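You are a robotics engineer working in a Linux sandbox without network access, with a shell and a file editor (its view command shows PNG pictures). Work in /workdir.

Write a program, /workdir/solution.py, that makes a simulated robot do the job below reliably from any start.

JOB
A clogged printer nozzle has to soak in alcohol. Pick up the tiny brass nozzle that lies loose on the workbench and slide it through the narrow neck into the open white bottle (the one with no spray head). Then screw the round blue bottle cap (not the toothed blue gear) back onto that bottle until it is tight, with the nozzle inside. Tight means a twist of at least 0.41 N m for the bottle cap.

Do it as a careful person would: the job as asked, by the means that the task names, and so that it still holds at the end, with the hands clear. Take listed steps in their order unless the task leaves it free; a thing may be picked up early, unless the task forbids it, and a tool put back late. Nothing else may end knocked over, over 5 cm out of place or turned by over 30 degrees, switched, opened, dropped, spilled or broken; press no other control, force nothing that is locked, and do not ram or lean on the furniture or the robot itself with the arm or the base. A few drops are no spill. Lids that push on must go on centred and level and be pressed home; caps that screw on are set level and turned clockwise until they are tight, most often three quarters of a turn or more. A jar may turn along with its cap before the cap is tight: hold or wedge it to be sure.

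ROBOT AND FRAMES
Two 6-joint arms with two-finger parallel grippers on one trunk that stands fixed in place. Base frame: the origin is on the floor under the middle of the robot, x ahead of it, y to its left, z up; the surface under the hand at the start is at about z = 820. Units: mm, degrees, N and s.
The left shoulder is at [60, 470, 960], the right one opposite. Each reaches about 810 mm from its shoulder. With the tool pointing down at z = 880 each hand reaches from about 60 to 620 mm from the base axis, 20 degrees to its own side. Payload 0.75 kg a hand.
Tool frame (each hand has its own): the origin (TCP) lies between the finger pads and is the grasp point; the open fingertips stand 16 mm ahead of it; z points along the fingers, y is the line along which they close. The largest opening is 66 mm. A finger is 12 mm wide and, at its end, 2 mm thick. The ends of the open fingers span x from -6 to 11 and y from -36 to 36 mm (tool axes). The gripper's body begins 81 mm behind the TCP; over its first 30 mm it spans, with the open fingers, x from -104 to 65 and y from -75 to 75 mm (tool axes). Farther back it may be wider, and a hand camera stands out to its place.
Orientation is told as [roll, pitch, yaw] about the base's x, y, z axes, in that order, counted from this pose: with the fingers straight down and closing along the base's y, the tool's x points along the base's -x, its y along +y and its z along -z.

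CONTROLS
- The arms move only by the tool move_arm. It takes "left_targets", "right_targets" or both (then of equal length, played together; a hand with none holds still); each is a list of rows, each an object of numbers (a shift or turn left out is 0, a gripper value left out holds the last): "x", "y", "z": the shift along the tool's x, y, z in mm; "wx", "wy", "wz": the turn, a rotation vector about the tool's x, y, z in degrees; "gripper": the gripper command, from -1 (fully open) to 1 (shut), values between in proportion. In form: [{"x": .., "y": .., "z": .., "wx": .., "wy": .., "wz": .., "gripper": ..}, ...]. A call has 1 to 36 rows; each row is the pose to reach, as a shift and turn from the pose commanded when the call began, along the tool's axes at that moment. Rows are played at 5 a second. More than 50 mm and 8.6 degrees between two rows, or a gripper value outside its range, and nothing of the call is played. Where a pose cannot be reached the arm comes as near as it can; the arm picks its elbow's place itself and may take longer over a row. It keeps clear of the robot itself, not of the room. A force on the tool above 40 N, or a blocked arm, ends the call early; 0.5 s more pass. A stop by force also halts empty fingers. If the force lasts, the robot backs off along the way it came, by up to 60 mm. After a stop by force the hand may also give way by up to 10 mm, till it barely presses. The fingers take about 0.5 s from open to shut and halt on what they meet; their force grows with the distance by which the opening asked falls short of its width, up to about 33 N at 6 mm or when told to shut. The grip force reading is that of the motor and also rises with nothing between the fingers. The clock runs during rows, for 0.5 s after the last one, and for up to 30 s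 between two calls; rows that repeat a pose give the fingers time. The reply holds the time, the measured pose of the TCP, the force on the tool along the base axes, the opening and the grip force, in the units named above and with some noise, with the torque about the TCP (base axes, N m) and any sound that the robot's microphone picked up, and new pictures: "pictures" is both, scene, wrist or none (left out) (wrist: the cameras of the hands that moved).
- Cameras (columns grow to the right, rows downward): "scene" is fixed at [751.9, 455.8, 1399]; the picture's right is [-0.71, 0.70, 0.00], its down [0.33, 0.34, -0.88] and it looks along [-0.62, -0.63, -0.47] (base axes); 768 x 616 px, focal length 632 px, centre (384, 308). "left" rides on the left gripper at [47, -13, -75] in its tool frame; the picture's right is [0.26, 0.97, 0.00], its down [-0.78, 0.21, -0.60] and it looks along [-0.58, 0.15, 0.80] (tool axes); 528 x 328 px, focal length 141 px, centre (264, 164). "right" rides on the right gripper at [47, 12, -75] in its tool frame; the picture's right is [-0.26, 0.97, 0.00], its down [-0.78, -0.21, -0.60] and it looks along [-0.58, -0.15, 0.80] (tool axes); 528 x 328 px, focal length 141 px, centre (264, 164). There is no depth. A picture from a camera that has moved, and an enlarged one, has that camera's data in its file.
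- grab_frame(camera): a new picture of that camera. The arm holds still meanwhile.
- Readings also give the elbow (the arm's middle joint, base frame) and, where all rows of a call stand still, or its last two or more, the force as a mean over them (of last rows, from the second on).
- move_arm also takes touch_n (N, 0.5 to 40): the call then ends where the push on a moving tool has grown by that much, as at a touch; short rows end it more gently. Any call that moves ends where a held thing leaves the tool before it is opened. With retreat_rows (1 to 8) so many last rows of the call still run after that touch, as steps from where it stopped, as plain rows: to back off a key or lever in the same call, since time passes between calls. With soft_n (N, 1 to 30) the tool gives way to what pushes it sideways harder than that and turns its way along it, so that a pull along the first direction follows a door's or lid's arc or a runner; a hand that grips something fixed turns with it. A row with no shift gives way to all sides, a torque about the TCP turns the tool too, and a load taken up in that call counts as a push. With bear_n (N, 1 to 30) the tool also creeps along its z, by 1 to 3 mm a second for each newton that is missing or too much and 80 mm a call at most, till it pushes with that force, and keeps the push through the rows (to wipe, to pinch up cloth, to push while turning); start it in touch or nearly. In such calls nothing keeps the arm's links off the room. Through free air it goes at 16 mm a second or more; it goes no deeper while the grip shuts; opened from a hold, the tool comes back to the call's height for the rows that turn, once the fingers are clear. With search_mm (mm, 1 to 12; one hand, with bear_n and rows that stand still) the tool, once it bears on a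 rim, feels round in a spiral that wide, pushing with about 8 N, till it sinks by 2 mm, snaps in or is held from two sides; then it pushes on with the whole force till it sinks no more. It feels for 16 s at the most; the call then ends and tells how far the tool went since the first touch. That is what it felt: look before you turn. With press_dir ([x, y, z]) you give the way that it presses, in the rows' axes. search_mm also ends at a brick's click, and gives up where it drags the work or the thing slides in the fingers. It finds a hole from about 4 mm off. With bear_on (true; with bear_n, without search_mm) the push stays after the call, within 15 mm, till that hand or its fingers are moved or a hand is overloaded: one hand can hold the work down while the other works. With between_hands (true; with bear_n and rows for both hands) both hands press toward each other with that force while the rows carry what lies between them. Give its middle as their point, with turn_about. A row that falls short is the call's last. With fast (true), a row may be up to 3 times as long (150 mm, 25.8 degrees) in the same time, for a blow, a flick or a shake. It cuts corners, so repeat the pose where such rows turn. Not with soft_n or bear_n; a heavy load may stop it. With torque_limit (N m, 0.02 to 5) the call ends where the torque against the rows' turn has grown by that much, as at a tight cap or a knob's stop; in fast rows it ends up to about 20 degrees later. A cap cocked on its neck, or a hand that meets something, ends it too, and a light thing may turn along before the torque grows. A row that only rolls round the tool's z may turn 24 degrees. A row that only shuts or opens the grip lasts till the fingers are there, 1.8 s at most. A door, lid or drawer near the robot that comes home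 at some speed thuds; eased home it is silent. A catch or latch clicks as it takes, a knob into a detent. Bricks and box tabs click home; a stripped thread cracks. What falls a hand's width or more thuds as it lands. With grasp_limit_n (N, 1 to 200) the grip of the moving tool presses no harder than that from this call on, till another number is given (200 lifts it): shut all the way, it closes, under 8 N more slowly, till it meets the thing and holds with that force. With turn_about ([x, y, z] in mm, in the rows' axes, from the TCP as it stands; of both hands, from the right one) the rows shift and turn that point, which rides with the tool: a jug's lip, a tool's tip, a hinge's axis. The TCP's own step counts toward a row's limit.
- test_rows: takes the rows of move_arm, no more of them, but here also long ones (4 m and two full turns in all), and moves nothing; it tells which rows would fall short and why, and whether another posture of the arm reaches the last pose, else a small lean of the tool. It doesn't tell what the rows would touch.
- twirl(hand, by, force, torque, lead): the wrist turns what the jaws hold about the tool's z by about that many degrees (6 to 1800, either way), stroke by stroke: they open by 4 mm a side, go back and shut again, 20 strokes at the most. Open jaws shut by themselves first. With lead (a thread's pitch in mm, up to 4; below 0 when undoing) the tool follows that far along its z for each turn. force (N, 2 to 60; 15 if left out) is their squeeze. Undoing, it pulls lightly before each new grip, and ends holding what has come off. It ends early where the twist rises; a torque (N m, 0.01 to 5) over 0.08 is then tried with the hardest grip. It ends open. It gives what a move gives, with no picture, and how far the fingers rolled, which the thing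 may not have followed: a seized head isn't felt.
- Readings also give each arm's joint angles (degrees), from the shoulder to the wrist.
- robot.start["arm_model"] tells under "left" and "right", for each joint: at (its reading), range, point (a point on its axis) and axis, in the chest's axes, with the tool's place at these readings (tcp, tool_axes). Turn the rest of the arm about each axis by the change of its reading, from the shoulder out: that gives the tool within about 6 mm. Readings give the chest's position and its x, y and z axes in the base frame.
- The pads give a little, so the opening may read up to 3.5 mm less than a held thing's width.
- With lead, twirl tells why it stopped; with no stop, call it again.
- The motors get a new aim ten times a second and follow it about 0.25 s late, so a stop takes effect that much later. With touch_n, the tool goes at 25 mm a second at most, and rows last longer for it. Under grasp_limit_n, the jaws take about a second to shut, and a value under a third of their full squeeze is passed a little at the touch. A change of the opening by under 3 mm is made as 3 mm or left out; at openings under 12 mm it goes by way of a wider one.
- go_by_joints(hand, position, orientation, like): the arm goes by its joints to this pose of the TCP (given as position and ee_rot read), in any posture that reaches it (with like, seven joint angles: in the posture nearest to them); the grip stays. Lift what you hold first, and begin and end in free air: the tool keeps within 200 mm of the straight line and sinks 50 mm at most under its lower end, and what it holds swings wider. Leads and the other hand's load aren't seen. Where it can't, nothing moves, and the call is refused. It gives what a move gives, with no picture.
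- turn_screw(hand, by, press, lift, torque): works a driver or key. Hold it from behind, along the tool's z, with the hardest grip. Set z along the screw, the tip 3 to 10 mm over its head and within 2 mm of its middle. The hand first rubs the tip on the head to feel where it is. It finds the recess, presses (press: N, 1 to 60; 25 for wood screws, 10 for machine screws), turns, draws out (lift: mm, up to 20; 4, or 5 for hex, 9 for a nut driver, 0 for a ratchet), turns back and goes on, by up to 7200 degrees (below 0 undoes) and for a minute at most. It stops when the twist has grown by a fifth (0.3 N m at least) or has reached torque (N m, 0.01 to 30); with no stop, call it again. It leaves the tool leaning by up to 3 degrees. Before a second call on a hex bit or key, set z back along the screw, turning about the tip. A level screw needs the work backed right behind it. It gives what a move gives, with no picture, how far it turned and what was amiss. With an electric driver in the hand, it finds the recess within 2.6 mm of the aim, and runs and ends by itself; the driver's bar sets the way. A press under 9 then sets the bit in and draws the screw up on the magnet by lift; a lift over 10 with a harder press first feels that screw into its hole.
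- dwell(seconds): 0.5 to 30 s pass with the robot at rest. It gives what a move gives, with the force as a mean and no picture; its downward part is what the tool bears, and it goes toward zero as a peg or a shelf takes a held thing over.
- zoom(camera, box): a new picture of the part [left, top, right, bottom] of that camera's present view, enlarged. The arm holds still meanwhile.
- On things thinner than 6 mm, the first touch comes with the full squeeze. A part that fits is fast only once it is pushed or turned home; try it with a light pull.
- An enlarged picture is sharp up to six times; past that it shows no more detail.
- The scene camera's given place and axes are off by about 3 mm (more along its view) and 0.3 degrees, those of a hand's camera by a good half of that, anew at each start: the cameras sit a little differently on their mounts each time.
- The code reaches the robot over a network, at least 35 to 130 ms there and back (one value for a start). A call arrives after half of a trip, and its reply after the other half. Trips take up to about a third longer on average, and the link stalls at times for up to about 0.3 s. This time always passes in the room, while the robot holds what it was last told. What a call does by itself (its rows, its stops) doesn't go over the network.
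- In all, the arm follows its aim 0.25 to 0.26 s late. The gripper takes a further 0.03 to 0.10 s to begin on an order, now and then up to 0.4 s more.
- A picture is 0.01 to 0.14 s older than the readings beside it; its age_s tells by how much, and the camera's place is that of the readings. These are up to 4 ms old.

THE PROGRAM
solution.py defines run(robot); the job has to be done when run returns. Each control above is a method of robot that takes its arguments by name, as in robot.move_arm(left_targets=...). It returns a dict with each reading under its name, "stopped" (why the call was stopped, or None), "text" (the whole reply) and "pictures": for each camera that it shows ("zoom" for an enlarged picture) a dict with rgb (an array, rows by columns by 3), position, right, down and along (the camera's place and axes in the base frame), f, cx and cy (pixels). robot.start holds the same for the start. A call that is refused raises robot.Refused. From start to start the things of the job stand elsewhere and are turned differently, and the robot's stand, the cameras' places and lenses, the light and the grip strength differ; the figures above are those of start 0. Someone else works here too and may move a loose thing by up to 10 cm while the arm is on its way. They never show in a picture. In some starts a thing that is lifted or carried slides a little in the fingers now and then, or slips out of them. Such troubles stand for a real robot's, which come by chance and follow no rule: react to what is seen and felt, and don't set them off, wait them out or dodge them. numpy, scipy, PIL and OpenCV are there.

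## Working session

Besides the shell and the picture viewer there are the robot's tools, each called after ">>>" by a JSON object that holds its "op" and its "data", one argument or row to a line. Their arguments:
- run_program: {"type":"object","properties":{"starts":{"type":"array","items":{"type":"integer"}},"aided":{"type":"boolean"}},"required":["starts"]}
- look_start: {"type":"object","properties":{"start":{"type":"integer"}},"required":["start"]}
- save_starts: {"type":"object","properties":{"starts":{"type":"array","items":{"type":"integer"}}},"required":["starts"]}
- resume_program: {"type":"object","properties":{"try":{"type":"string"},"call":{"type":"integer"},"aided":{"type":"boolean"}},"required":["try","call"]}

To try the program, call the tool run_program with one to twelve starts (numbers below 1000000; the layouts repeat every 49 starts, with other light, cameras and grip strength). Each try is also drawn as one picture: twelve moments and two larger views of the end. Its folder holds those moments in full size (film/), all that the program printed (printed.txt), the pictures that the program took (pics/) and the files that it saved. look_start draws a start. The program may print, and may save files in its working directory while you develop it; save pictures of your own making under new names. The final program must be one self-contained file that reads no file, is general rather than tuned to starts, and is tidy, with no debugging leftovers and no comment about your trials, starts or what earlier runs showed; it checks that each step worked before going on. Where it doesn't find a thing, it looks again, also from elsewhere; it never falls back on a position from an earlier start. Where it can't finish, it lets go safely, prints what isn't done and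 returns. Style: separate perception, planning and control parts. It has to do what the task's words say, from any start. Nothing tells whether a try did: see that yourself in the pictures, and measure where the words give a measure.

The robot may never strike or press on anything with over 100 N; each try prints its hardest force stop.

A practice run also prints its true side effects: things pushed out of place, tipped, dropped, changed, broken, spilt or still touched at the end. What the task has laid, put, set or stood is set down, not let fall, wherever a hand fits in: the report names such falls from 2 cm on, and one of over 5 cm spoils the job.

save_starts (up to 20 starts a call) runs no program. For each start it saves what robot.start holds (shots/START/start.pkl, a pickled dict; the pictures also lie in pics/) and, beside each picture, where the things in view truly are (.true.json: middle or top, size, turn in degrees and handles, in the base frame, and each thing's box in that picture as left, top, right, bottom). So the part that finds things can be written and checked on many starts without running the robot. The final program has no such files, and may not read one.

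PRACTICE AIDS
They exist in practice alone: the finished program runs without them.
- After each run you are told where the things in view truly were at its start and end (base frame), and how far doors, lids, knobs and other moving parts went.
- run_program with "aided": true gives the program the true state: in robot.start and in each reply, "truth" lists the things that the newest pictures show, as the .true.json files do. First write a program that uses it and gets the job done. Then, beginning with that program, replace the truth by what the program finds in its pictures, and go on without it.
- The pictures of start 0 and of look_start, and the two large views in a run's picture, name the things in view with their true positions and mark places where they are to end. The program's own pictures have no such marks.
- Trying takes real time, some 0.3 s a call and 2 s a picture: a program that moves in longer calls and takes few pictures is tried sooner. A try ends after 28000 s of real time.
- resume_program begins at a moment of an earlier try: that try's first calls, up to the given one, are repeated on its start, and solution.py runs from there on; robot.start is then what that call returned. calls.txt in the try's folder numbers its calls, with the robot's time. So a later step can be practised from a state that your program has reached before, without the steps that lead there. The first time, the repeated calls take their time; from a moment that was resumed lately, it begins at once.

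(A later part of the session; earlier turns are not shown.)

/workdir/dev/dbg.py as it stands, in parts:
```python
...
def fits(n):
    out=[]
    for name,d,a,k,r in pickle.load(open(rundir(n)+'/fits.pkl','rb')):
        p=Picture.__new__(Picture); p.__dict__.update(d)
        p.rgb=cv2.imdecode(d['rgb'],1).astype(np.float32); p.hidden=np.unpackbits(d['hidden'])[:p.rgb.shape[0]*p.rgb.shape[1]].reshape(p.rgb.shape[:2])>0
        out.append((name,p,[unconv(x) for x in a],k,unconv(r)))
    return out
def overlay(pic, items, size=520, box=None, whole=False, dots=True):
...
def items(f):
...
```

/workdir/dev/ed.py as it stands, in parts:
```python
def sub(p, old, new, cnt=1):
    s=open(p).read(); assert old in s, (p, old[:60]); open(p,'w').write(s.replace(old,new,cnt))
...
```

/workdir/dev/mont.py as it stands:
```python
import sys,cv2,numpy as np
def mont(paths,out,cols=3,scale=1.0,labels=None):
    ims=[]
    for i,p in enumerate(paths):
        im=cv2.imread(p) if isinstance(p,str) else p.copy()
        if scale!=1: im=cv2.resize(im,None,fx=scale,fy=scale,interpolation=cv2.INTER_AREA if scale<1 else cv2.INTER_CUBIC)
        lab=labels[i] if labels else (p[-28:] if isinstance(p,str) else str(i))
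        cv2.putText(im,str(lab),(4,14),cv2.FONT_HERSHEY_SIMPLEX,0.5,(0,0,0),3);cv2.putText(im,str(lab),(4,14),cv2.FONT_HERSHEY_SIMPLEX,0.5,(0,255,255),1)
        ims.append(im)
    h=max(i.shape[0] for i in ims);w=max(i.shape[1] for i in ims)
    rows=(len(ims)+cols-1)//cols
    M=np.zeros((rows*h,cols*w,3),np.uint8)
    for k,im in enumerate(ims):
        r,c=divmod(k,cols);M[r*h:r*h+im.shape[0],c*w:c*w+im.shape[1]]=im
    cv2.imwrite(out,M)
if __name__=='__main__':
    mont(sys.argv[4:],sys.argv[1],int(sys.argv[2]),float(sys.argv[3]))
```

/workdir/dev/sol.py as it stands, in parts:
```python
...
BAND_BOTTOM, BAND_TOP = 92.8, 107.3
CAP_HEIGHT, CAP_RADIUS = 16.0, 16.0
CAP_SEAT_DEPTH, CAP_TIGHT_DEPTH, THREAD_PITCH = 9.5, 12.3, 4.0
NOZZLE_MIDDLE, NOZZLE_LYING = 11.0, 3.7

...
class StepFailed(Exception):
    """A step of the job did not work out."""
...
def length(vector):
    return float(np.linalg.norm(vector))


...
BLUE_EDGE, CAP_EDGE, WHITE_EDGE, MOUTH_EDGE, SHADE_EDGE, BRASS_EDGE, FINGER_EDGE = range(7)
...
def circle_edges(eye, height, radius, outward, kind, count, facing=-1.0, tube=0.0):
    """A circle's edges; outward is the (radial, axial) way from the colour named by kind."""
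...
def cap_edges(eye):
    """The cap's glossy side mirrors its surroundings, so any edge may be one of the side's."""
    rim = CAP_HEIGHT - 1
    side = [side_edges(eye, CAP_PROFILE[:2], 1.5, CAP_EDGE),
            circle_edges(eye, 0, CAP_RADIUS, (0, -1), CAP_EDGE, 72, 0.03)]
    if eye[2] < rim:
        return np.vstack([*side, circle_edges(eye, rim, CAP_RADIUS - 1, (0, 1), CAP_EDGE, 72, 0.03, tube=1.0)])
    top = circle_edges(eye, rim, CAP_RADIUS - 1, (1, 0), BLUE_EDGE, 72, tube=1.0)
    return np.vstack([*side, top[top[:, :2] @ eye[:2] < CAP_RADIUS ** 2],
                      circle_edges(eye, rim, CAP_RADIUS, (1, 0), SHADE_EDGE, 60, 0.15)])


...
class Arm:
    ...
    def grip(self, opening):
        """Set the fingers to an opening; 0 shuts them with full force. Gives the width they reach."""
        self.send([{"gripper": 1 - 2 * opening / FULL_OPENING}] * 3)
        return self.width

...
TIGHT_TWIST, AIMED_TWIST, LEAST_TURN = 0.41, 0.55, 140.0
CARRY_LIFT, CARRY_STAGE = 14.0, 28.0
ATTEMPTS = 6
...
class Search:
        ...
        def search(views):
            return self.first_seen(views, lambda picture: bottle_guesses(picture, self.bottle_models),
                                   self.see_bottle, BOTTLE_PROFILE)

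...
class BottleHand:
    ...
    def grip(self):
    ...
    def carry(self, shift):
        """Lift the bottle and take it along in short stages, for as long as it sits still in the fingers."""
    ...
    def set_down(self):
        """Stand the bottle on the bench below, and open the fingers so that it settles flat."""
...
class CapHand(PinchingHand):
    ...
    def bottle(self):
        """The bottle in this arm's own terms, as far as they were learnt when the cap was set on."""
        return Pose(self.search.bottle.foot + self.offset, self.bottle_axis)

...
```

```bash
cd /workdir/dev && sed -n 330,640p src/4_job.py; cat ed.py tail.py build.sh
```

```text
            arm.press(self.grasp_for(thing))
        self.lay, self.rotation, held = thing, arm.tool.rotation, arm.tool.held(thing)
        self.held = Pose(held.foot * [1, 0, 1], unit(held.axis * [1, 0, 1]))
        arm.grip(0)
        if not self.holding:
            arm.grip(self.opening)
            raise StepFailed(f"the fingers missed the {self.name}")
        arm.move(arm.tool.shifted(25 * UP), pace=8.0, tries=1)
        self.check_hold()

    def check_hold(self, picture=None):
        """Make sure that the thing is still in the hand, and see how it sits."""
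        arm = self.arm
        if not self.holding:
            raise StepFailed(f"the {self.name} slipped out of the fingers")
        if picture is None:
            picture = self.search.cameras.close_up(arm.side, hull_of(arm.tool.holding(self.held), self.profile, 10))
        self.held = self.fit(picture, arm.tool, self.held) or self.held

    @property
    def swung(self):
        """Whether the thing has swung far round in the fingers since it was picked up."""
        return self.holding and angle_between(self.rotation @ self.held.axis, self.lay.axis) > 12

    def put_down(self):
        """Set the thing down as it lay, on or near its old place."""
        arm, search = self.arm, self.search
        if self.holding:
            plan = plan_put_down(arm.kinematics, self.held, self.rotation, self.lay, self.opening,
                                 search.bottle, search.clutter())
            goal = chosen(plan, f"there is no room to put the {self.name} down")
            arm.travel(goal.shifted(25 * UP))
            arm.press(goal.shifted(-2 * UP))
            arm.grip(self.opening)
            arm.rest()
        self.held = None


class NozzleHand(PinchingHand):
    name, profile, widths, opening = "nozzle", NOZZLE_PROFILE, (3.0, 11.0), NOZZLE_OPENING
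    planner, grasp, fit = map(staticmethod, (plan_nozzle_grasp, nozzle_grasp, fit_held_nozzle))

    def __init__(self, arm, search):
        super().__init__(arm, search, search.see_nozzle)

    def slide_into_bottle(self):
        """Lower the nozzle into the mouth, and let go only once it is seen to hang there."""
        arm, search = self.arm, self.search
        plan = plan_drop(drop_postures(arm.kinematics, search.bottle), self.held.axis)
        rotation = chosen(plan, "the hand cannot bring the nozzle over the bottle")

        def goal_for(bottle):
            return nozzle_drop(bottle, self.held, rotation)

        stand_off = goal_for(search.bottle).shifted(40 * UP - 40 * level(rotation[:, 2]))
        arm.hover(stand_off)
        search.confirm_bottle()
        arm.descend(stand_off)
        self.check_hold()
        bottle = home_in(arm, search.see_neck, search.bottle, goal_for, (26, 13, 0), 2.0)
        self.check_hold()
        if length(goal_for(bottle).position - arm.tool.position) > 5:
            raise StepFailed("the nozzle does not hang in the mouth")
        self.held, thuds = None, arm.link.thuds
        arm.grip(20)
        arm.move(arm.tool.shifted(30 * UP), pace=10.0, tries=1)
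        if arm.link.thuds > thuds:
            raise StepFailed("the nozzle fell beside the bottle")


class CapHand(PinchingHand):
    name, profile, widths, opening = "cap", CAP_PROFILE, (26.0, 34.0), CAP_OPENING
    planner, grasp, fit = map(staticmethod, (plan_cap_grasp, cap_grasp, fit_held_cap))

    def __init__(self, arm, search):
        super().__init__(arm, search, search.see_cap)
        self.seated, self.turned = False, 0.0
        self.offset, self.bottle_axis = np.zeros(3), UP

    @property
    def bottle(self):
        """The bottle in this arm's own terms, as far as they were learnt when the cap was set on."""
        return Pose(self.search.bottle.foot + self.offset, self.bottle_axis)

    def see_neck(self, bottle, within):
        """See the held cap and the bottle in one picture. Gives the bottle's pose, if enough of it shows."""
        arm = self.arm
        points = np.vstack([hull_of(arm.tool.holding(self.held), CAP_PROFILE, 8.0),
                            hull_of(bottle, BOTTLE_PROFILE[BOTTLE_PROFILE[:, 0] >= 120], within + 2)])
        picture = self.search.cameras.close_up(arm.side, points)
        self.check_hold(picture)
        cap = arm.tool.holding(self.held)
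        picture.hide(hull_of(cap, CAP_PROFILE), picture.scale(cap.foot))
        seen = fit_bottle(picture, bottle, within, OPEN_BOTTLE)
        return seen if seen and seen.quality > 0.62 else None

    def seat(self):
        """Set the cap level on the neck. Where it lands on the rim instead, lift it and allow for the miss.

        The first look is taken from the side, where the cap does not hide the neck.
        """
        arm, bottle, allowance = self.arm, self.bottle, np.zeros(3)
        plan = plan_seating(arm.kinematics, bottle, self.held)
        rotation = chosen(plan, "the hand cannot bring the cap over the neck")

        def goal(gap):
            return cap_over_neck(bottle, self.held, rotation).shifted(gap * bottle.axis + allowance)

        def miss():
            return arm.tool.point(self.held.foot) - bottle.at(BOTTLE_HEIGHT)

        def look(within):
            return required(self.see_neck(bottle, within), "the neck does not show under the cap")

        arm.travel(goal(35).shifted(-22 * rotation[:, 0]))
        bottle = self.see_neck(bottle, 25.0) or look(40.0)
        arm.move(goal(18), pace=4.0, tolerance=1.5, tries=2)
        for _ in range(10):
            for gap in (10, 5):
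                bottle = look(4.0)
                arm.move(goal(gap), pace=3.0, tries=1)
            bottle = self.see_neck(bottle, 4.0) or bottle
            arm.sink(goal(-7), bottle.axis)
            bottle = self.see_neck(bottle, 4.0) or bottle
            if miss() @ bottle.axis < -2.5:
                arm.press(goal(-CAP_SEAT_DEPTH - 5), pace=2.0)
                bottle = self.see_neck(bottle, 4.0) or bottle
            if miss() @ bottle.axis < 2 - CAP_SEAT_DEPTH:
                self.seated, self.turned, self.search.bottle_models = True, 0.0, CAPPED_BOTTLE
                self.offset, self.bottle_axis = bottle.foot - self.search.bottle.foot, bottle.axis
                return
            allowance = allowance - 0.5 * level(miss())
            arm.press(arm.tool.shifted((16 - miss() @ bottle.axis) * bottle.axis))
        raise StepFailed("the cap did not go onto the neck")

    @property
    def ready_to_turn(self):
        """Whether the cap sits on the wrist's axis, and the wrist has room to turn."""
        return (self.holding and self.arm.roll_angle < 150 and angle_between(self.held.axis, -UP) < 8
                and length(level(self.held.at(CAP_HEIGHT / 2))) < 3.5)

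    def release(self):
        """Open the fingers around the cap on the bottle, and lift them off."""
        if self.seated and self.held is not None:
            self.held = None
            self.arm.relax()
            self.arm.grip(CAP_OPENING)
            self.arm.press(self.arm.tool.shifted(30 * UP), pace=6.0)

    def grip_on_neck(self, roll):
        """Take hold of the seated cap from straight above, with the wrist wound to an angle, and bear lightly on it."""
        arm, search = self.arm, self.search
        rotation = aim(arm.kinematics.azimuth(search.bottle.foot), 0, roll)

        def goal_for(bottle):
            return cap_grasp(Pose(bottle.at(BOTTLE_HEIGHT - CAP_SEAT_DEPTH), bottle.axis), rotation)

        self.release()
        arm.grip(CAP_OPENING)
        arm.travel(goal_for(self.bottle).shifted(40 * UP))
        home_in(arm, search.see_neck, self.bottle, goal_for, (18, 0), 1.2)
        self.held = Pose(CAP_GRIP + CAP_HEIGHT / 2 * UP, -UP)
        arm.grip(0)
        if not self.holding:
            raise StepFailed("the fingers missed the cap on the bottle")
        arm.press(arm.tool.shifted(-4 * UP))

    def tighten(self):
        """Turn the cap clockwise till its twist, beyond the wrist's own friction, is as aimed or the fingers slip."""
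        arm, running, twists = self.arm, [0.07], []
        while self.turned < 1500:
            if not self.ready_to_turn:
                self.grip_on_neck(-150)
            angle = 5.0 if twists else 20.0
            stopped = arm.roll(angle, THREAD_PITCH * angle / 360, **({} if twists else {"torque_limit": 0.45}))
            self.turned += angle
            twist = arm.twist - np.median(running)
            if twist < 0.12 and not stopped and len(twists) % 4 == 0:
                running, twists = running + [arm.twist], []
                continue
            if twist > 0.25 and self.turned < LEAST_TURN:
                break
            twists.append(twist)
            if twist >= AIMED_TWIST or len(twists) > 5 and max(twists[-4:]) < max(twists[:-4]) + 0.02:
                break
        if not LEAST_TURN <= self.turned < 1500:
            self.take_off()
            raise StepFailed("the cap did not run onto the thread")
        if max(twists) < TIGHT_TWIST:
            raise StepFailed("the cap did not get tight")

    def take_off(self):
        """Undo the cap and lift it, so that it can be set on anew."""
        arm, back = self.arm, min(self.turned, 270) + 25
        if arm.roll_angle - back < -155:
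            self.grip_on_neck(150)
        arm.roll(-back, -THREAD_PITCH * back / 360)
        arm.press(arm.tool.shifted(25 * UP))
        if self.holding:
            self.seated, self.search.bottle_models = False, OPEN_BOTTLE

    def check_seat(self):
        """See that the cap sits level and down on the neck."""
        if not (self.search.see_neck(self.arm.side, self.bottle, 12.0) or self.search.spot_bottle()):
            raise StepFailed("the cap does not show level and down on the neck")


class Job:
    """The steps of the job. Each can be begun again from the state that a failed try has left."""

    def __init__(self, robot):
        link = Link(robot)
        left, right = self.arms = Arm(link, "left"), Arm(link, "right")
        self.search = Search(Cameras(link, self.arms))
        self.nozzle_hands = [NozzleHand(arm, self.search) for arm in self.arms]
        self.bottle_hand, self.cap_hand = BottleHand(left, self.search), CapHand(right, self.search)

    def pick_up(self, hands, find):
        """Take a thing with the hand that gets at it best; the bottle is moved aside if it is in the way."""
        thing = find()
        for _ in range(3):
            beside_bottle = length(level(thing.foot - self.search.bottle.foot)) < 140
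            if beside_bottle and min(hand.plan(thing)[0] for hand in hands) > CROWDED:
                self.cap_hand.arm.rest()
                self.bottle_hand.make_room(thing)
            hand = min(hands, key=lambda hand: hand.plan(thing)[0])
            for arm in self.arms:
                if arm is not hand.arm:
                    arm.rest()
            if hand.approach(thing):
                hand.pick(thing)
                return hand
            thing = find(hand.arm.side)
        raise StepFailed(f"the {hands[0].name} is not where it was seen")

    def put_nozzle_in(self):
        self.search.find_bottle()
        hand = next((hand for hand in self.nozzle_hands if hand.holding), None)
        hand = hand or self.pick_up(self.nozzle_hands, self.search.find_nozzle)
        hand.slide_into_bottle()
        hand.arm.rest()
        if self.search.stray_nozzle():
            raise StepFailed("the nozzle is on the bench again")

    def screw_cap_on(self):
        search, bottle_hand, cap_hand = self.search, self.bottle_hand, self.cap_hand
        search.find_bottle()
        if not cap_hand.seated and cap_hand.swung:
            cap_hand.put_down()
        if not cap_hand.seated and not cap_hand.holding:
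            self.pick_up([cap_hand], search.find_cap)
        cap_hand.arm.rest()
        if not cap_hand.seated:
            cap_hand.check_hold()
        plan = plan_capping_place(bottle_hand.arm.kinematics, cap_hand.arm.kinematics, search.bottle, search.clutter())
        place = chosen(plan, "there is no place where both hands can work on the bottle")
        bottle_hand.take()
        bottle_hand.move_to(place)
        bottle_hand.steady()
        if not cap_hand.seated:
            cap_hand.seat()
        cap_hand.tighten()
        cap_hand.release()
        cap_hand.check_seat()
        cap_hand.arm.rest()

    def put_things_down(self):
        for hand in (*self.nozzle_hands, self.cap_hand):
            hand.put_down()

    def step_back(self):
        """Leave the bottle standing free, and bring both hands up and away."""
        for action in (self.cap_hand.release, self.cap_hand.arm.rest, self.bottle_hand.leave):
            for _ in range(3):
                try:
                    action()
                    break
                except Exception as failure:
                    print(f"While stepping back: {failure}.")

    def persist(self, step, missing):
        """Try a step till it works; else say what is not done. Whatever goes wrong, the hands step back."""
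        for _ in range(ATTEMPTS):
            try:
                step()
                return True
            except Exception as failure:
                print(f"Setback: {failure}.")
                self.step_back()
        print(f"Not done: {missing}.")
        return False


def run(robot):
    job = Job(robot)
    done = (job.persist(job.put_nozzle_in, "the nozzle is not in the bottle, and the cap is not on")
            and job.persist(job.screw_cap_on, "the cap is not on tight"))
    job.persist(job.bottle_hand.put_back, "the bottle is not back in its place")
    job.persist(job.put_things_down, "a hand still holds something")
    if done:
        print("The nozzle is in the bottle, and the cap is on tight.")
def sub(p, old, new, cnt=1):
    s=open(p).read(); assert old in s, (p, old[:60]); open(p,'w').write(s.replace(old,new,cnt))
def cut(p, a, b, new=''):
    s=open(p).read(); i=s.index(a); j=s.index(b,i) if b else len(s); open(p,'w').write(s[:i]+new+s[j:])
H,P,L,C,J=['/workdir/dev/src/%s.py'%n for n in ('0_head','1_perception','2_planning','3_control','4_job')]


# ---------------- development wrapper (not part of the final file) ----------------
import sys as _sys, pickle as _pickle, os as _os, functools as _ft, traceback as _tb, time as _time
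np.set_printoptions(precision=1, suppress=True, linewidth=220)
_LOG = open('log.txt', 'w', buffering=1)
_S = dict(n=0, t=0, calls=0, truth={}, fits=[], depth=0)
def _log(*a): print('[%5.1f c%d]' % (_S['t'], _S['calls']), '  ' * _S['depth'], *a, file=_LOG)
def _fmt(x):
    if isinstance(x, Pose): return 'Pose(%s %s q%.2f)' % (x.foot, (x.axis * 57.3), x.quality)
    if isinstance(x, Tool): return 'Tool(%s z%s)' % (x.position, x.rotation[:, 2] * 57.3)
    if isinstance(x, Arm): return x.side
    if isinstance(x, (tuple, list)): return '(' + ', '.join(_fmt(y) for y in x[:4]) + ')'
    if isinstance(x, np.ndarray): return str(x) if x.size <= 6 else ('R[z%s x%s]' % (x[:, 2] * 57.3, x[:, 0] * 57.3) if x.shape == (3, 3) else 'arr')
    if isinstance(x, (float, np.floating)): return '%.2f' % x
    if isinstance(x, (str, int, bool)) or x is None: return str(x)
    return '.'
class _Robot:
    def __init__(s, r): s._r = r; s.start = r.start; s.Refused = r.Refused
    def __getattr__(s, name):
        def call(**kw):
            r = getattr(s._r, name)(**kw); _S['calls'] += 1; _S['t'] = r.get('t', _S['t'])
            for t in r.get('truth') or []:
                if t['name'] in ('alcohol bottle', 'bottle cap', 'brass nozzle'):
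                    now = (t['centre'], t.get('tilt'), t.get('yaw'))
                    if name in ('zoom', 'grab_frame') and _S['truth'].get(t['name']) != now: _S['truth'][t['name']] = now; _log('   TRUE', t['name'], *now)
            for l in r.get('text', '').split('\n'):
                if l.startswith(('heard', 'stopped', 'the right tool', 'the left tool')) or 'short' in l: _log('   TEXT', l[:200])
            return r
        return call
def _wrap(owner, name, enter=False, extra=None):
    f = getattr(owner, name) if not isinstance(owner, dict) else owner[name]
    @_ft.wraps(f)
    def g(*a, **k):
        if enter: _log('>', name, *[_fmt(x) for x in a if _fmt(x) != '.']); _S['depth'] += 1
        try: r = f(*a, **k)
        except StepFailed as e:
            if enter: _log('!!', name, e)
            raise
        except Exception:
            _log(_tb.format_exc()); _print('BUG in', name); raise
        finally:
            if enter: _S['depth'] -= 1
        if extra: extra(a, k, r)
        elif not enter or r is not None: _log('=', name, _fmt(r))
        return r
    if isinstance(owner, dict): owner[name] = g
    else: setattr(owner, name, g)
def _keep(name):
    def extra(a, k, r):
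        p = a[0]; _S['n'] += 1
        d = dict(p.__dict__); d['rgb'] = cv2.imencode('.png', p.rgb.astype(np.uint8))[1]; d['hidden'] = np.packbits(p.hidden)
        conv = lambda x: ('Pose', x.foot, x.axis, x.quality) if isinstance(x, Pose) else ('Tool', x.position, x.rotation) if isinstance(x, Tool) else 'OPEN_BOTTLE' if x is OPEN_BOTTLE else 'CAPPED_BOTTLE' if x is CAPPED_BOTTLE else x
        _S['fits'].append((name, d, [conv(x) for x in a[1:]], k, conv(r)))
        _log('=', name, '#%d' % (_S['n'] - 1), 'scene' if p.size[0] > 600 else 'hand', _fmt(r),
             *(['moved', r.at(r.axis[2] > 0.7 and name == 'fit_bottle' and 170 or 8) - a[1].at(name == 'fit_bottle' and 170 or 8)] if isinstance(r, Pose) and isinstance(a[1], Pose) else []))
    return extra
for _n in ('fit_bottle', 'fit_cap', 'fit_nozzle', 'camera_offset', 'fit_held_nozzle', 'fit_held_cap'): _wrap(globals(), _n, extra=_keep(_n))
NozzleHand.fit = staticmethod(fit_held_nozzle); CapHand.fit = staticmethod(fit_held_cap)
for _n in ('plan_nozzle_grasp', 'plan_cap_grasp', 'plan_seating', 'plan_capping_place', 'plan_place_aside', 'plan_put_down'): _wrap(globals(), _n)
for _c, _ns in ((Job, 'pick_up put_nozzle_in screw_cap_on step_back'), (BottleHand, 'take grip carry set_down leave make_room put_back'),
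                (PinchingHand, 'approach pick put_down'), (NozzleHand, 'slide_into_bottle'), (CapHand, 'seat release grip_on_neck tighten take_off check_seat'),
                (Search, 'find_bottle confirm_bottle find_cap find_nozzle')):
    for _n in _ns.split(): _wrap(_c, _n, enter=True)
_wrap(PinchingHand, 'plan')
def _clut(a, k, r):
    im = np.full((800, 500), 255, np.uint8)
    for q in r: cv2.rectangle(im, (int(q[0] - 153), int(397 - q[1])), (int(q[0] - 147), int(403 - q[1])), 0, -1)
    cv2.circle(im, (int(a[2].foot[0] - 150), int(400 - a[2].foot[1])), 33, 128, 2); cv2.imwrite('clutter%d.png' % _S['calls'], im)
_wrap(globals(), 'cluttered_points', extra=_clut)
def _moved(a, k, r):
    sh, ro = a[0].tool.step_to(a[1]); _log('  move', a[0].side[0], 'to', a[1].position, 'err', a[0].tool.position - a[1].position, 'rot %.1f' % length(ro), 'w', a[0].width, 'q', a[0].joints.round())
_wrap(Arm, 'move', extra=_moved)
_wrap(Arm, 'grip', extra=lambda a, k, r: _log('  grip', a[0].side[0], a[1], '->', r, 'force', a[0].reading('grip_force')))
_wrap(Arm, 'press', extra=_moved)
_see = CapHand.see_neck
def _see2(self, *a):
    b = _see(self, *a); c = self.arm.tool.holding(self.held)
    if b is None: _log('  CAP-NECK hidden'); return b
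    _log('  CAP-NECK', (c.foot - b.at(178)) @ b.frame, 'tilt', turn_of(swing(b.axis, c.axis))[:2]); return b
CapHand.see_neck = _see2
_wrap(BottleHand, 'slid', extra=lambda a, k, r: _log('  slid', r, _fmt(a[0].held)))
_wrap(Arm, 'roll', extra=lambda a, k, r: _log('  roll', a[1], 'at %.0f' % a[0].roll_angle, 'twist %.2f' % a[0].twist, _fmt(a[0].tool), 'w', a[0].width, 'LM', a[0].link.readings['left_moment'][2], r or ''))
_run = run
_print = print
def print(*a, **k):
    _print(*a, **k)
    if 'file' not in k: _log('PRINT', *a)
def run(robot):
    t0 = _time.process_time(); _S['aided'] = 'truth' in robot.start
    try: _run(_Robot(robot))
    except Exception: _log(_tb.format_exc()); print(_tb.format_exc()[-600:])
    _pickle.dump(_S['fits'], open('fits.pkl', 'wb')); _log('cpu', _time.process_time() - t0)
cat /workdir/dev/src/[0-9]_*.py > /workdir/dev/sol.py
cat /workdir/dev/sol.py /workdir/dev/tail.py > /workdir/solution.py
```

```bash
cd /workdir/dev && cp -r src src_bak_034 && python - <<'E'
from ed import *
sub(H,"CAP_HEIGHT, CAP_RADIUS = 16.0, 16.0\n","CAP_HEIGHT, CAP_RADIUS = 16.0, 16.0\nCAP_SHOULDER_HEIGHT, CAP_SHOULDER_RADIUS = 15.7, 15.35\n")
sub(P,"circle_edges(eye, rim, CAP_RADIUS, (1, 0), SHADE_EDGE, 60, 0.15)])","circle_edges(eye, CAP_SHOULDER_HEIGHT, CAP_SHOULDER_RADIUS, (1, 0), SHADE_EDGE, 60, 0.15)])")
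sub(J,'''        for _ in range(ATTEMPTS):
            if length(place - self.search.bottle.foot) < 15:
                return
            if self.held is None:
                self.grip()
            self.carry(place - self.search.bottle.foot)
            self.set_down()
        raise StepFailed("the bottle keeps sliding in the fingers")
''','''        carries = 0
        while length(place - self.search.bottle.foot) >= 15:
            if carries == MOST_CARRIES:
                raise StepFailed("the bottle keeps sliding in the fingers")
            if self.held is None:
                self.grip()
            self.carry(place - self.search.bottle.foot)
            self.set_down()
            carries += 1
''')
sub(J,"CARRY_LIFT, CARRY_STAGE = 14.0, 28.0","CARRY_LIFT, CARRY_STAGE, MOST_CARRIES = 14.0, 28.0, 10")
E
./build.sh; cat refit.py | head -60; time python refit.py fit_cap,fit_held_cap 33 | tail -40
```

```text
import sys, time
from dbg import *
names=sys.argv[1].split(',')
runs=[d for d in sorted(glob.glob('/workdir/runs/*')) if int(d.split('/')[-1][:3])>=int(sys.argv[2])]
stats={}
for d in runs:
    tag='%d_%s'%(int(d.split('/')[-1][:3]),d.split('start')[-1])
    try: F=fits(tag)
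    except Exception as e: continue
    for i,(name,p,a,k,r) in enumerate(F):
        if name not in names: continue
        t0=time.time(); n=getattr(sol,name)(p,*a,**k); dt=time.time()-t0
        s=stats.setdefault(name,[]); 
        if (n is None)!=(r is None): print(tag,i,name,'old',r and round(r.quality,2),'new',n and round(n.quality,2))
        elif n is not None:
            h=170 if name=='fit_bottle' else 11
            dd=length(n.at(h)-r.at(h)); an=angle_between(n.axis,r.axis)
            s.append((dd,an,r.quality,n.quality,dt))
            if dd>1.0 or an>6: print(tag,i,name,'moved %.1f ang %.1f q %.2f->%.2f'%(dd,an,r.quality,n.quality),'scene' if p.size[0]>600 else 'hand')
for n,s in stats.items():
    s=np.array(s); print(n,len(s),'median',np.median(s,0),'min',s.min(0),'max',s.max(0))
34_102 25 fit_cap moved 1.5 ang 2.9 q 1.00->1.00 hand
34_102 26 fit_cap moved 1.5 ang 2.8 q 1.00->1.00 hand
34_102 27 fit_cap moved 1.1 ang 2.9 q 0.98->0.99 hand
34_102 60 fit_held_cap moved 1.2 ang 2.0 q 0.75->0.79 hand
34_103 19 fit_cap moved 7.0 ang 2.2 q 0.77->0.98 scene
34_103 22 fit_cap moved 1.1 ang 2.0 q 0.87->0.99 hand
34_103 70 fit_held_cap moved 1.1 ang 2.4 q 0.91->0.86 hand
34_104 19 fit_cap old None new 0.77
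34_104 21 fit_cap moved 3.8 ang 1.3 q 0.90->0.89 hand
34_105 33 fit_cap moved 8.6 ang 1.3 q 0.86->0.94 scene
34_105 36 fit_cap moved 5.1 ang 0.9 q 1.00->0.66 hand
34_105 37 fit_cap moved 5.0 ang 1.0 q 0.99->0.64 hand
34_106 50 fit_cap moved 1.4 ang 2.7 q 0.96->0.90 hand
34_107 24 fit_cap moved 4.9 ang 2.0 q 0.88->0.79 scene
34_107 49 fit_held_cap moved 1.4 ang 1.4 q 0.90->0.73 hand
34_108 21 fit_cap old 0.61 new None
34_108 43 fit_cap moved 6.8 ang 2.4 q 0.71->0.95 scene
34_108 47 fit_cap moved 1.2 ang 2.8 q 0.96->0.96 hand
34_108 87 fit_held_cap moved 1.3 ang 1.6 q 0.71->0.73 hand
34_109 55 fit_held_cap moved 1.1 ang 3.0 q 0.93->0.93 hand
34_109 59 fit_held_cap moved 1.2 ang 3.0 q 0.90->0.92 hand
34_109 61 fit_held_cap moved 1.2 ang 3.1 q 0.93->0.90 hand
34_110 19 fit_cap moved 3.4 ang 1.5 q 0.62->0.72 scene
34_110 39 fit_cap moved 1.0 ang 2.9 q 0.97->0.98 hand
34_110 68 fit_held_cap moved 1.7 ang 1.6 q 0.76->0.63 hand
34_111 20 fit_cap moved 1.7 ang 2.0 q 0.78->0.74 scene
34_111 23 fit_cap moved 1.5 ang 2.5 q 1.00->1.00 hand
34_111 24 fit_cap moved 1.4 ang 2.4 q 0.99->1.00 hand
34_111 48 fit_held_cap moved 1.2 ang 2.5 q 0.89->0.85 hand
34_111 56 fit_held_cap moved 1.2 ang 2.3 q 0.91->0.79 hand
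34_112 21 fit_cap moved 1.7 ang 1.8 q 0.87->0.73 hand
34_112 25 fit_cap moved 1.5 ang 2.6 q 0.99->0.99 hand
34_112 26 fit_cap moved 1.6 ang 2.7 q 1.00->1.00 hand
34_112 27 fit_cap moved 1.1 ang 2.7 q 0.90->0.93 hand
34_113 22 fit_cap moved 2.9 ang 1.1 q 0.77->0.94 scene
34_113 25 fit_cap moved 1.6 ang 2.6 q 1.00->1.00 hand
34_113 26 fit_cap moved 1.6 ang 2.5 q 0.99->0.99 hand
34_113 27 fit_cap moved 1.1 ang 2.9 q 0.99->0.99 hand
fit_cap 195 median [0.57 2.75 0.95 0.97 0.08] min [0.   0.   0.62 0.64 0.05] max [9.2  3.29 1.   1.   0.19]
fit_held_cap 239 median [0.51 2.98 0.9  0.87 0.05] min [0.08 0.26 0.7  0.63 0.03] max [ 2.93 25.2   1.    1.    1.11]
real	0m52.129s
user	0m50.982s
sys	0m1.110s
```

```bash
cd /workdir/dev && python refit.py fit_cap,fit_held_cap 31 > /tmp/rf.txt; awk '{ if ($0 ~ /moved/) { split($9,q,"->"); if (q[2] < q[1]-0.12 || $7>6) print } else print }' /tmp/rf.txt; cat dbg.py
```

```text
31_59 36 fit_cap old None new 0.72
31_59 39 fit_cap moved 5.5 ang 2.0 q 0.93->0.72 hand
31_63 80 fit_cap old 0.98 new None
31_63 83 fit_cap old 0.91 new None
31_63 84 fit_cap old 0.91 new None
31_63 85 fit_cap old 0.94 new None
31_63 91 fit_cap old 1.0 new None
31_63 94 fit_cap old 0.63 new None
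31_63 95 fit_cap old 0.89 new None
31_63 96 fit_cap old 0.96 new None
31_63 102 fit_cap old 0.96 new None
31_63 105 fit_cap old 0.64 new None
31_63 106 fit_cap old 0.64 new None
31_63 107 fit_cap old 0.78 new None
31_63 108 fit_cap old 0.62 new None
31_63 109 fit_cap old 0.63 new None
31_63 110 fit_cap old 0.61 new None
31_63 114 fit_cap old 1.0 new None
31_63 117 fit_cap old 0.99 new None
31_63 118 fit_cap old 1.0 new None
31_63 119 fit_cap old 0.94 new None
31_63 120 fit_cap old 0.93 new None
31_63 121 fit_cap old 0.96 new None
31_63 122 fit_cap old 0.93 new None
31_63 134 fit_held_cap moved 5.4 ang 12.8 q 0.73->0.83 hand
31_66 101 fit_held_cap moved 1.7 ang 1.8 q 0.93->0.73 hand
31_67 86 fit_cap old 0.81 new None
31_67 88 fit_cap old 0.86 new None
31_67 89 fit_cap old 0.86 new None
31_67 91 fit_cap old 0.84 new None
31_67 95 fit_cap old 0.82 new None
31_67 97 fit_cap old 0.89 new None
31_67 98 fit_cap old 0.84 new None
31_67 99 fit_cap old 0.92 new None
31_67 103 fit_cap old 0.82 new None
31_67 105 fit_cap old 0.91 new None
31_67 106 fit_cap old 0.9 new None
31_67 107 fit_cap old 0.98 new None
31_67 111 fit_cap old 0.83 new None
31_67 114 fit_cap old 0.62 new None
32_70 108 fit_held_cap moved 1.4 ang 11.9 q 0.79->0.80 hand
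32_73 94 fit_held_cap moved 1.6 ang 1.6 q 0.85->0.71 hand
32_73 104 fit_held_cap moved 1.4 ang 11.8 q 0.79->0.84 hand
33_76 66 fit_held_cap moved 2.9 ang 25.2 q 0.81->0.82 hand
33_79 25 fit_cap moved 1.8 ang 1.4 q 0.94->0.79 hand
33_98 53 fit_held_cap moved 1.4 ang 11.9 q 0.85->0.82 hand
33_99 28 fit_cap old 0.97 new None
34_104 19 fit_cap old None new 0.77
34_105 36 fit_cap moved 5.1 ang 0.9 q 1.00->0.66 hand
34_105 37 fit_cap moved 5.0 ang 1.0 q 0.99->0.64 hand
34_107 49 fit_held_cap moved 1.4 ang 1.4 q 0.90->0.73 hand
34_108 21 fit_cap old 0.61 new None
34_110 68 fit_held_cap moved 1.7 ang 1.6 q 0.76->0.63 hand
34_112 21 fit_cap moved 1.7 ang 1.8 q 0.87->0.73 hand
fit_cap 346 median [0.56 2.76 0.95 0.97 0.08] min [0.   0.   0.62 0.64 0.05] max [9.99 3.29 1.   1.   0.19]
fit_held_cap 395 median [0.5  2.98 0.88 0.87 0.05] min [0.   0.   0.7  0.63 0.03] max [ 5.35 25.2   1.    1.    1.45]
import sys; sys.path.insert(0,'/workdir/dev')
import numpy as np, cv2, pickle, json, glob
import sol
from sol import *
from mont import mont
np.set_printoptions(precision=2,suppress=True,linewidth=200)
def start(i):
    s=pickle.load(open(f'/workdir/shots/{i}/start.pkl','rb')); T={}
    for c in ['scene','left','right']:
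        for t in json.load(open(f'/workdir/shots/{i}/pics/000_{c}.true.json'))['things']: T.setdefault(t['name'],t)
    return s,T
def loadpic(path):
    p=json.load(open(path[:-4]+'.json')); p['rgb']=cv2.imread(path)[:,:,::-1].copy(); return p
def rundir(n):
    n=str(n)
    if '_' in n: a,b=n.split('_'); return '/workdir/runs/%03d_start%s'%(int(a),b)
    return glob.glob('/workdir/runs/%03d_*'%int(n))[0]
def unconv(x):
    if isinstance(x,tuple) and x and x[0]=='Pose': return Pose(*x[1:])
    if isinstance(x,tuple) and x and x[0]=='Tool': return Tool(*x[1:])
    if isinstance(x,str) and x=='capped_bottle_edges': return CAPPED_BOTTLE
    if isinstance(x,str) and x=='bottle_edges': return OPEN_BOTTLE
    if isinstance(x,str) and hasattr(sol,x): return getattr(sol,x)
    return x
def fits(n):
    out=[]
    for name,d,a,k,r in pickle.load(open(rundir(n)+'/fits.pkl','rb')):
        p=Picture.__new__(Picture); p.__dict__.update(d)
        p.rgb=cv2.imdecode(d['rgb'],1).astype(np.float32); p.hidden=np.unpackbits(d['hidden'])[:p.rgb.shape[0]*p.rgb.shape[1]].reshape(p.rgb.shape[:2])>0
        out.append((name,p,[unconv(x) for x in a],k,unconv(r)))
    return out
def overlay(pic, items, size=520, box=None, whole=False, dots=True):
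    allp=[]
    for m,pose in items:
        points,normals,kinds=placed_edges(pic.eye,m,pose); sh=pic.shows(pic.project(points),3)
        allp.append((points[sh],normals[sh],kinds[sh],pic.project(points[sh])))
    P=np.vstack([a[3] for a in allp]) if allp else np.zeros((0,2))
    if box is None:
        if len(P)==0 or whole: P=np.array([[0,0],pic.size-1.]); f=0.5
        else: f=0.62
        lo,hi=P.min(0),P.max(0); c=(lo+hi)/2; h=max((hi-lo).max()*f,12)
    else: c,h=np.array(box[:2]),box[2]
    k=size/(2*h)
    M=np.array([[k,0,size/2-k*c[0]],[0,k,size/2-k*c[1]]])
    rgb=pic.rgb.copy(); edge=pic.hidden^ndimage.binary_erosion(pic.hidden,border_value=1); rgb[edge]=(255,0,255)
    im=cv2.warpAffine(np.ascontiguousarray(rgb[:,:,::-1]).astype(np.uint8),M,(size,size),flags=cv2.INTER_CUBIC)
    for (m,pose),(points,normals,kinds,pixels) in zip(items,allp):
        if len(points)==0 or not dots: continue
        fin=max(2.0,0.6*float(pic.scale(pose.foot)))
        f,w=measure_edges(pic,pixels,across_picture(pic,points,normals)[0],kinds,fin)
        for p,a,b in zip(pixels,f,w):
            u=M@np.r_[p,1]
            col=(0,255,0) if b>0.3 and abs(a)<0.55*fin else ((0,200,255) if b>0.3 else (0,0,255))
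            cv2.circle(im,(int(u[0]*8),int(u[1]*8)),10,col,-1,cv2.LINE_AA,3)
    return im
def nz_edges(eye):
    p=np.vstack(NOZZLE_PARTS); return edges_of(p,p*[1,1,0],BRASS_EDGE)
def items(f):
    name,p,a,k,r=f
    if name=='camera_offset': return []
    if name=='fit_bottle': return [(a[2][0] if isinstance(a[2],tuple) else a[2],r if r is not None else a[0])]
    if name=='fit_cap': return [(cap_edges,r if r is not None else a[0])]
    if name=='fit_nozzle': return [(nz_edges,r if r is not None else a[0])]
    if name.startswith('fit_held_'): return [(nz_edges if 'nozzle' in name else held_cap_edges,a[0].holding(r if r is not None else a[1]))]
    if name=='cap_depth': return [(held_cap_edges,Pose(a[0].at(178-(r if r is not None else 12)),a[0].axis))]
    return []
def show(F,idx,size=420,cols=3,whole=False,out='/workdir/dev/m1.png',dots=True):
    ims=[overlay(F[i][1],items(F[i]),size,whole=whole or F[i][4] is None,dots=dots) for i in idx]
    mont(ims,out,cols,labels=['%d %s %s'%(i,F[i][0],'NONE' if F[i][4] is None else '') for i in idx])
if __name__=='__main__':
    o=sys.argv[4] if len(sys.argv)>4 else ''
    show(fits(sys.argv[1]),[int(x) for x in sys.argv[2].split(',')],int(sys.argv[3]) if len(sys.argv)>3 else 420,whole='w' in o,dots='n' not in o)
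```

```bash
cd /workdir/dev && cat > t5.py <<'E'
from dbg import *
L=[('34_105',36),('34_105',37),('31_59',39),('33_99',28),('33_76',66),('34_112',21)]
ims=[];lab=[]
for tag,i in L:
    F=fits(tag); name,p,a,k,r=F[i]; n=getattr(sol,name)(p,*a,**k)
    ims.append(overlay(p,items(F[i]),320)); lab.append(tag+' old')
    ims.append(overlay(p,items((name,p,a,k,n if n else r)),320)); lab.append(tag+' new %s'%(n and round(n.quality,2)))
mont(ims,'m1.png',4,labels=lab)
E
python t5.py
```

```text
(no output)
```

View /workdir/dev/m1.png

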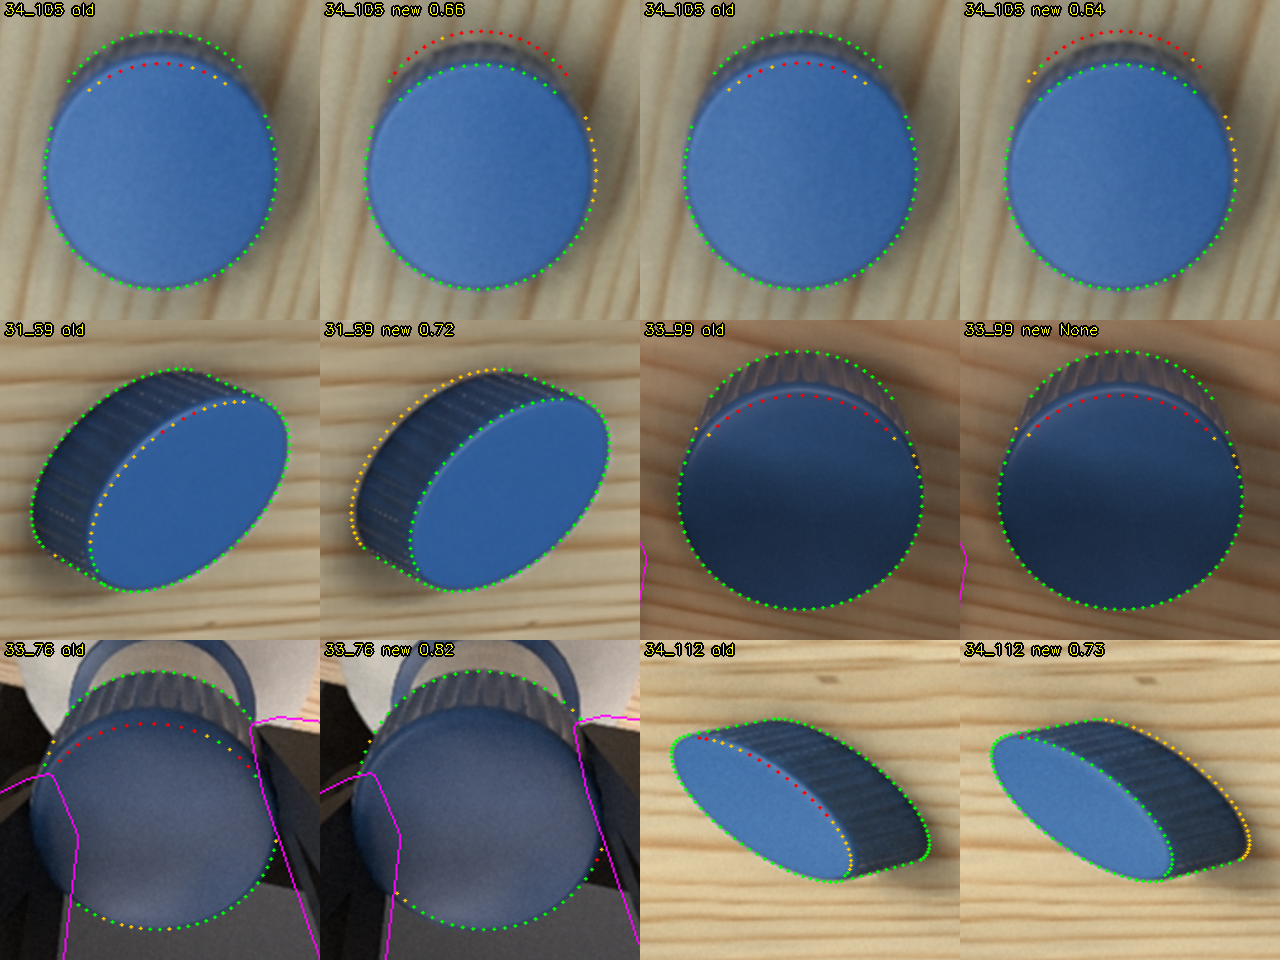

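```bash
cd /workdir/dev && cat capcal.py; cat tiltst.py; cat seatst.py; grep -h -A12 '"bottle cap"' ../shots/0/pics/000_scene.true.json | head -40
```

```text
from dbg import *
import re,os
D=[]
for d in sorted(glob.glob('/workdir/runs/03[234]_*')):
    n=os.path.basename(d); key='%d_%s'%(int(n[:3]),n.split('start')[1])
    L=open(d+'/log.txt').read().split('\n'); F=fits(key)
    ins=False; seq=[]; tilt=None
    for l in L:
        if '> seat' in l: ins=True; seq=[]
        if ins and '> tighten' in l:
            ins=False
            if len(seq)>3: D.append((key,[(F[i],F[i+1][4],t) for i,t in (seq[2],seq[-1])]))
        if '!! seat' in l: ins=False
        if 'TRUE bottle cap' in l: tilt=int(l.split(']')[-1].split()[0])
        m=re.search(r'fit_held_cap #(\d+)',l)
        if ins and m: seq.append((int(m[1]),tilt))
def make(h,r,rb,far):
    def cap_edges(eye):
        rim = CAP_HEIGHT - 1
        side = [side_edges(eye, CAP_PROFILE[:2], 1.5, CAP_EDGE), circle_edges(eye, 0, rb, (0, -1), CAP_EDGE, 72, 0.03)]
        top = circle_edges(eye, rim, far - 1, (1, 0), BLUE_EDGE, 72, tube=1.0)
        return np.vstack([*side, top[top[:, :2] @ eye[:2] < CAP_RADIUS ** 2], circle_edges(eye, h, r, (1, 0), SHADE_EDGE, 60, 0.15)])
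    return cap_edges
for par in [(15,16,16,16),(15.7,15.6,16,16),(15.7,15.3,16,16),(16,15,16,16),(15.7,15.3,16,15.7),(16,15,16,15.7),(15,16,16.5,16),(15.7,15.3,16.3,16)]:
    sol.cap_edges=make(*par); out=[[],[]]
    for key,pair in D:
        for j,((name,p,a,k,r),b,t) in enumerate(pair):
            if b is None or abs(a[1].axis[0])>0.15: continue
            h=a[1]
            for _ in range(3): h=sol.fit_held_cap(p,a[0],h) or h
            B=a[0].held(b); off=(h.foot-B.at(178)); da=(h.axis-B.axis)*57.3
            out[j].append([*off,*da[:2],length(da)-t,t,h.quality])
    print(par)
    for j in (0,1): o=np.array(out[j]); print('   ',['before','after '][j],len(o),'mean',o.mean(0),'sd',o.std(0))
import glob,re,sys
import numpy as np
for d in sorted(glob.glob('/workdir/runs/*')):
    if int(d.split('/')[-1][:3])<int(sys.argv[1]): continue
    try: L=open(d+'/log.txt').read().split('\n')
    except: continue
    ins=False; tilts=[]; ax=[]; held=[]; idx=[]; turned=0; bt=[]
    for l in L:
        if '> seat' in l: ins=True; tilts=[]; ax=[]; held=[]; idx=[]; turned=0
        if '> tighten' in l or '!! seat' in l: ins=False
        if ins and 'TRUE bottle cap' in l: tilts.append(int(l.split(']')[-1].split()[0]))
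        if ins and 'TRUE alcohol' in l: bt.append(int(l.split(']')[-1].split()[0]))
        m=re.search(r'fit_bottle #(\d+) hand Pose\(\[.*?\] \[(.*?)\] q([\d.]+)',l)
        if ins and m: ax.append(np.array(m[2].split(),float)[:2]); idx.append(m[1])
        m=re.search(r'fit_held_cap #(\d+) hand Pose\(\[.*?\] \[(.*?)\] q([\d.]+)',l)
        if ins and m: held.append(np.array(m[2].split(),float)[:2])
        if ' roll ' in l: turned+=float(l.split('roll')[1].split()[0])
    if ax: print(d.split('/')[-1],'true',tilts[:1],tilts[-3:],'bottle',bt[-1:],'axis',ax[0],ax[-1],'held',held[0],held[-1],'#',idx[0],'turned',turned)
import glob,re,sys
import numpy as np
for d in sorted(glob.glob('/workdir/runs/*')):
    if int(d.split('/')[-1][:3])<int(sys.argv[1]): continue
    try: L=open(d+'/log.txt').read().split('\n')
    except: continue
    ins=False; offs=[]; zs=[]; t0=None
    for l in L:
        if '> seat' in l: ins=True; t0=t0 or float(l[1:6])
        if '> tighten' in l or '!! seat' in l: ins=False; t1=float(l[1:6])
        if ins and "CAP-NECK [" in l: offs.append([float(x) for x in re.search(r'CAP-NECK \[(.*?)\]',l).group(1).split()])
        if ins and 'TRUE alcohol' in l: zs.append(float(re.search(r'\[.*\[(.*?)\]',l).group(1).split(',')[2]))
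    if not offs: continue
    o=np.array(offs)
    rim=[(o[i-1],o[i]) for i in range(1,len(o)) if -2.5<o[i,2]<-0.3]
    ok=[(o[i-1],o[i]) for i in range(1,len(o)) if o[i,2]<=-2.5 and o[i-1,2]>-2.5]
    print(d.split('/')[-1],'looks',len(o),'t %.0f'%(t1-t0),'bottle z',zs[:1],zs[-1:],'rim',len(rim),' '.join('%.1f'%np.hypot(*b[:2]) for a,b in rim[:6]),'| in',*[(a,b) for a,b in ok][:1])
```

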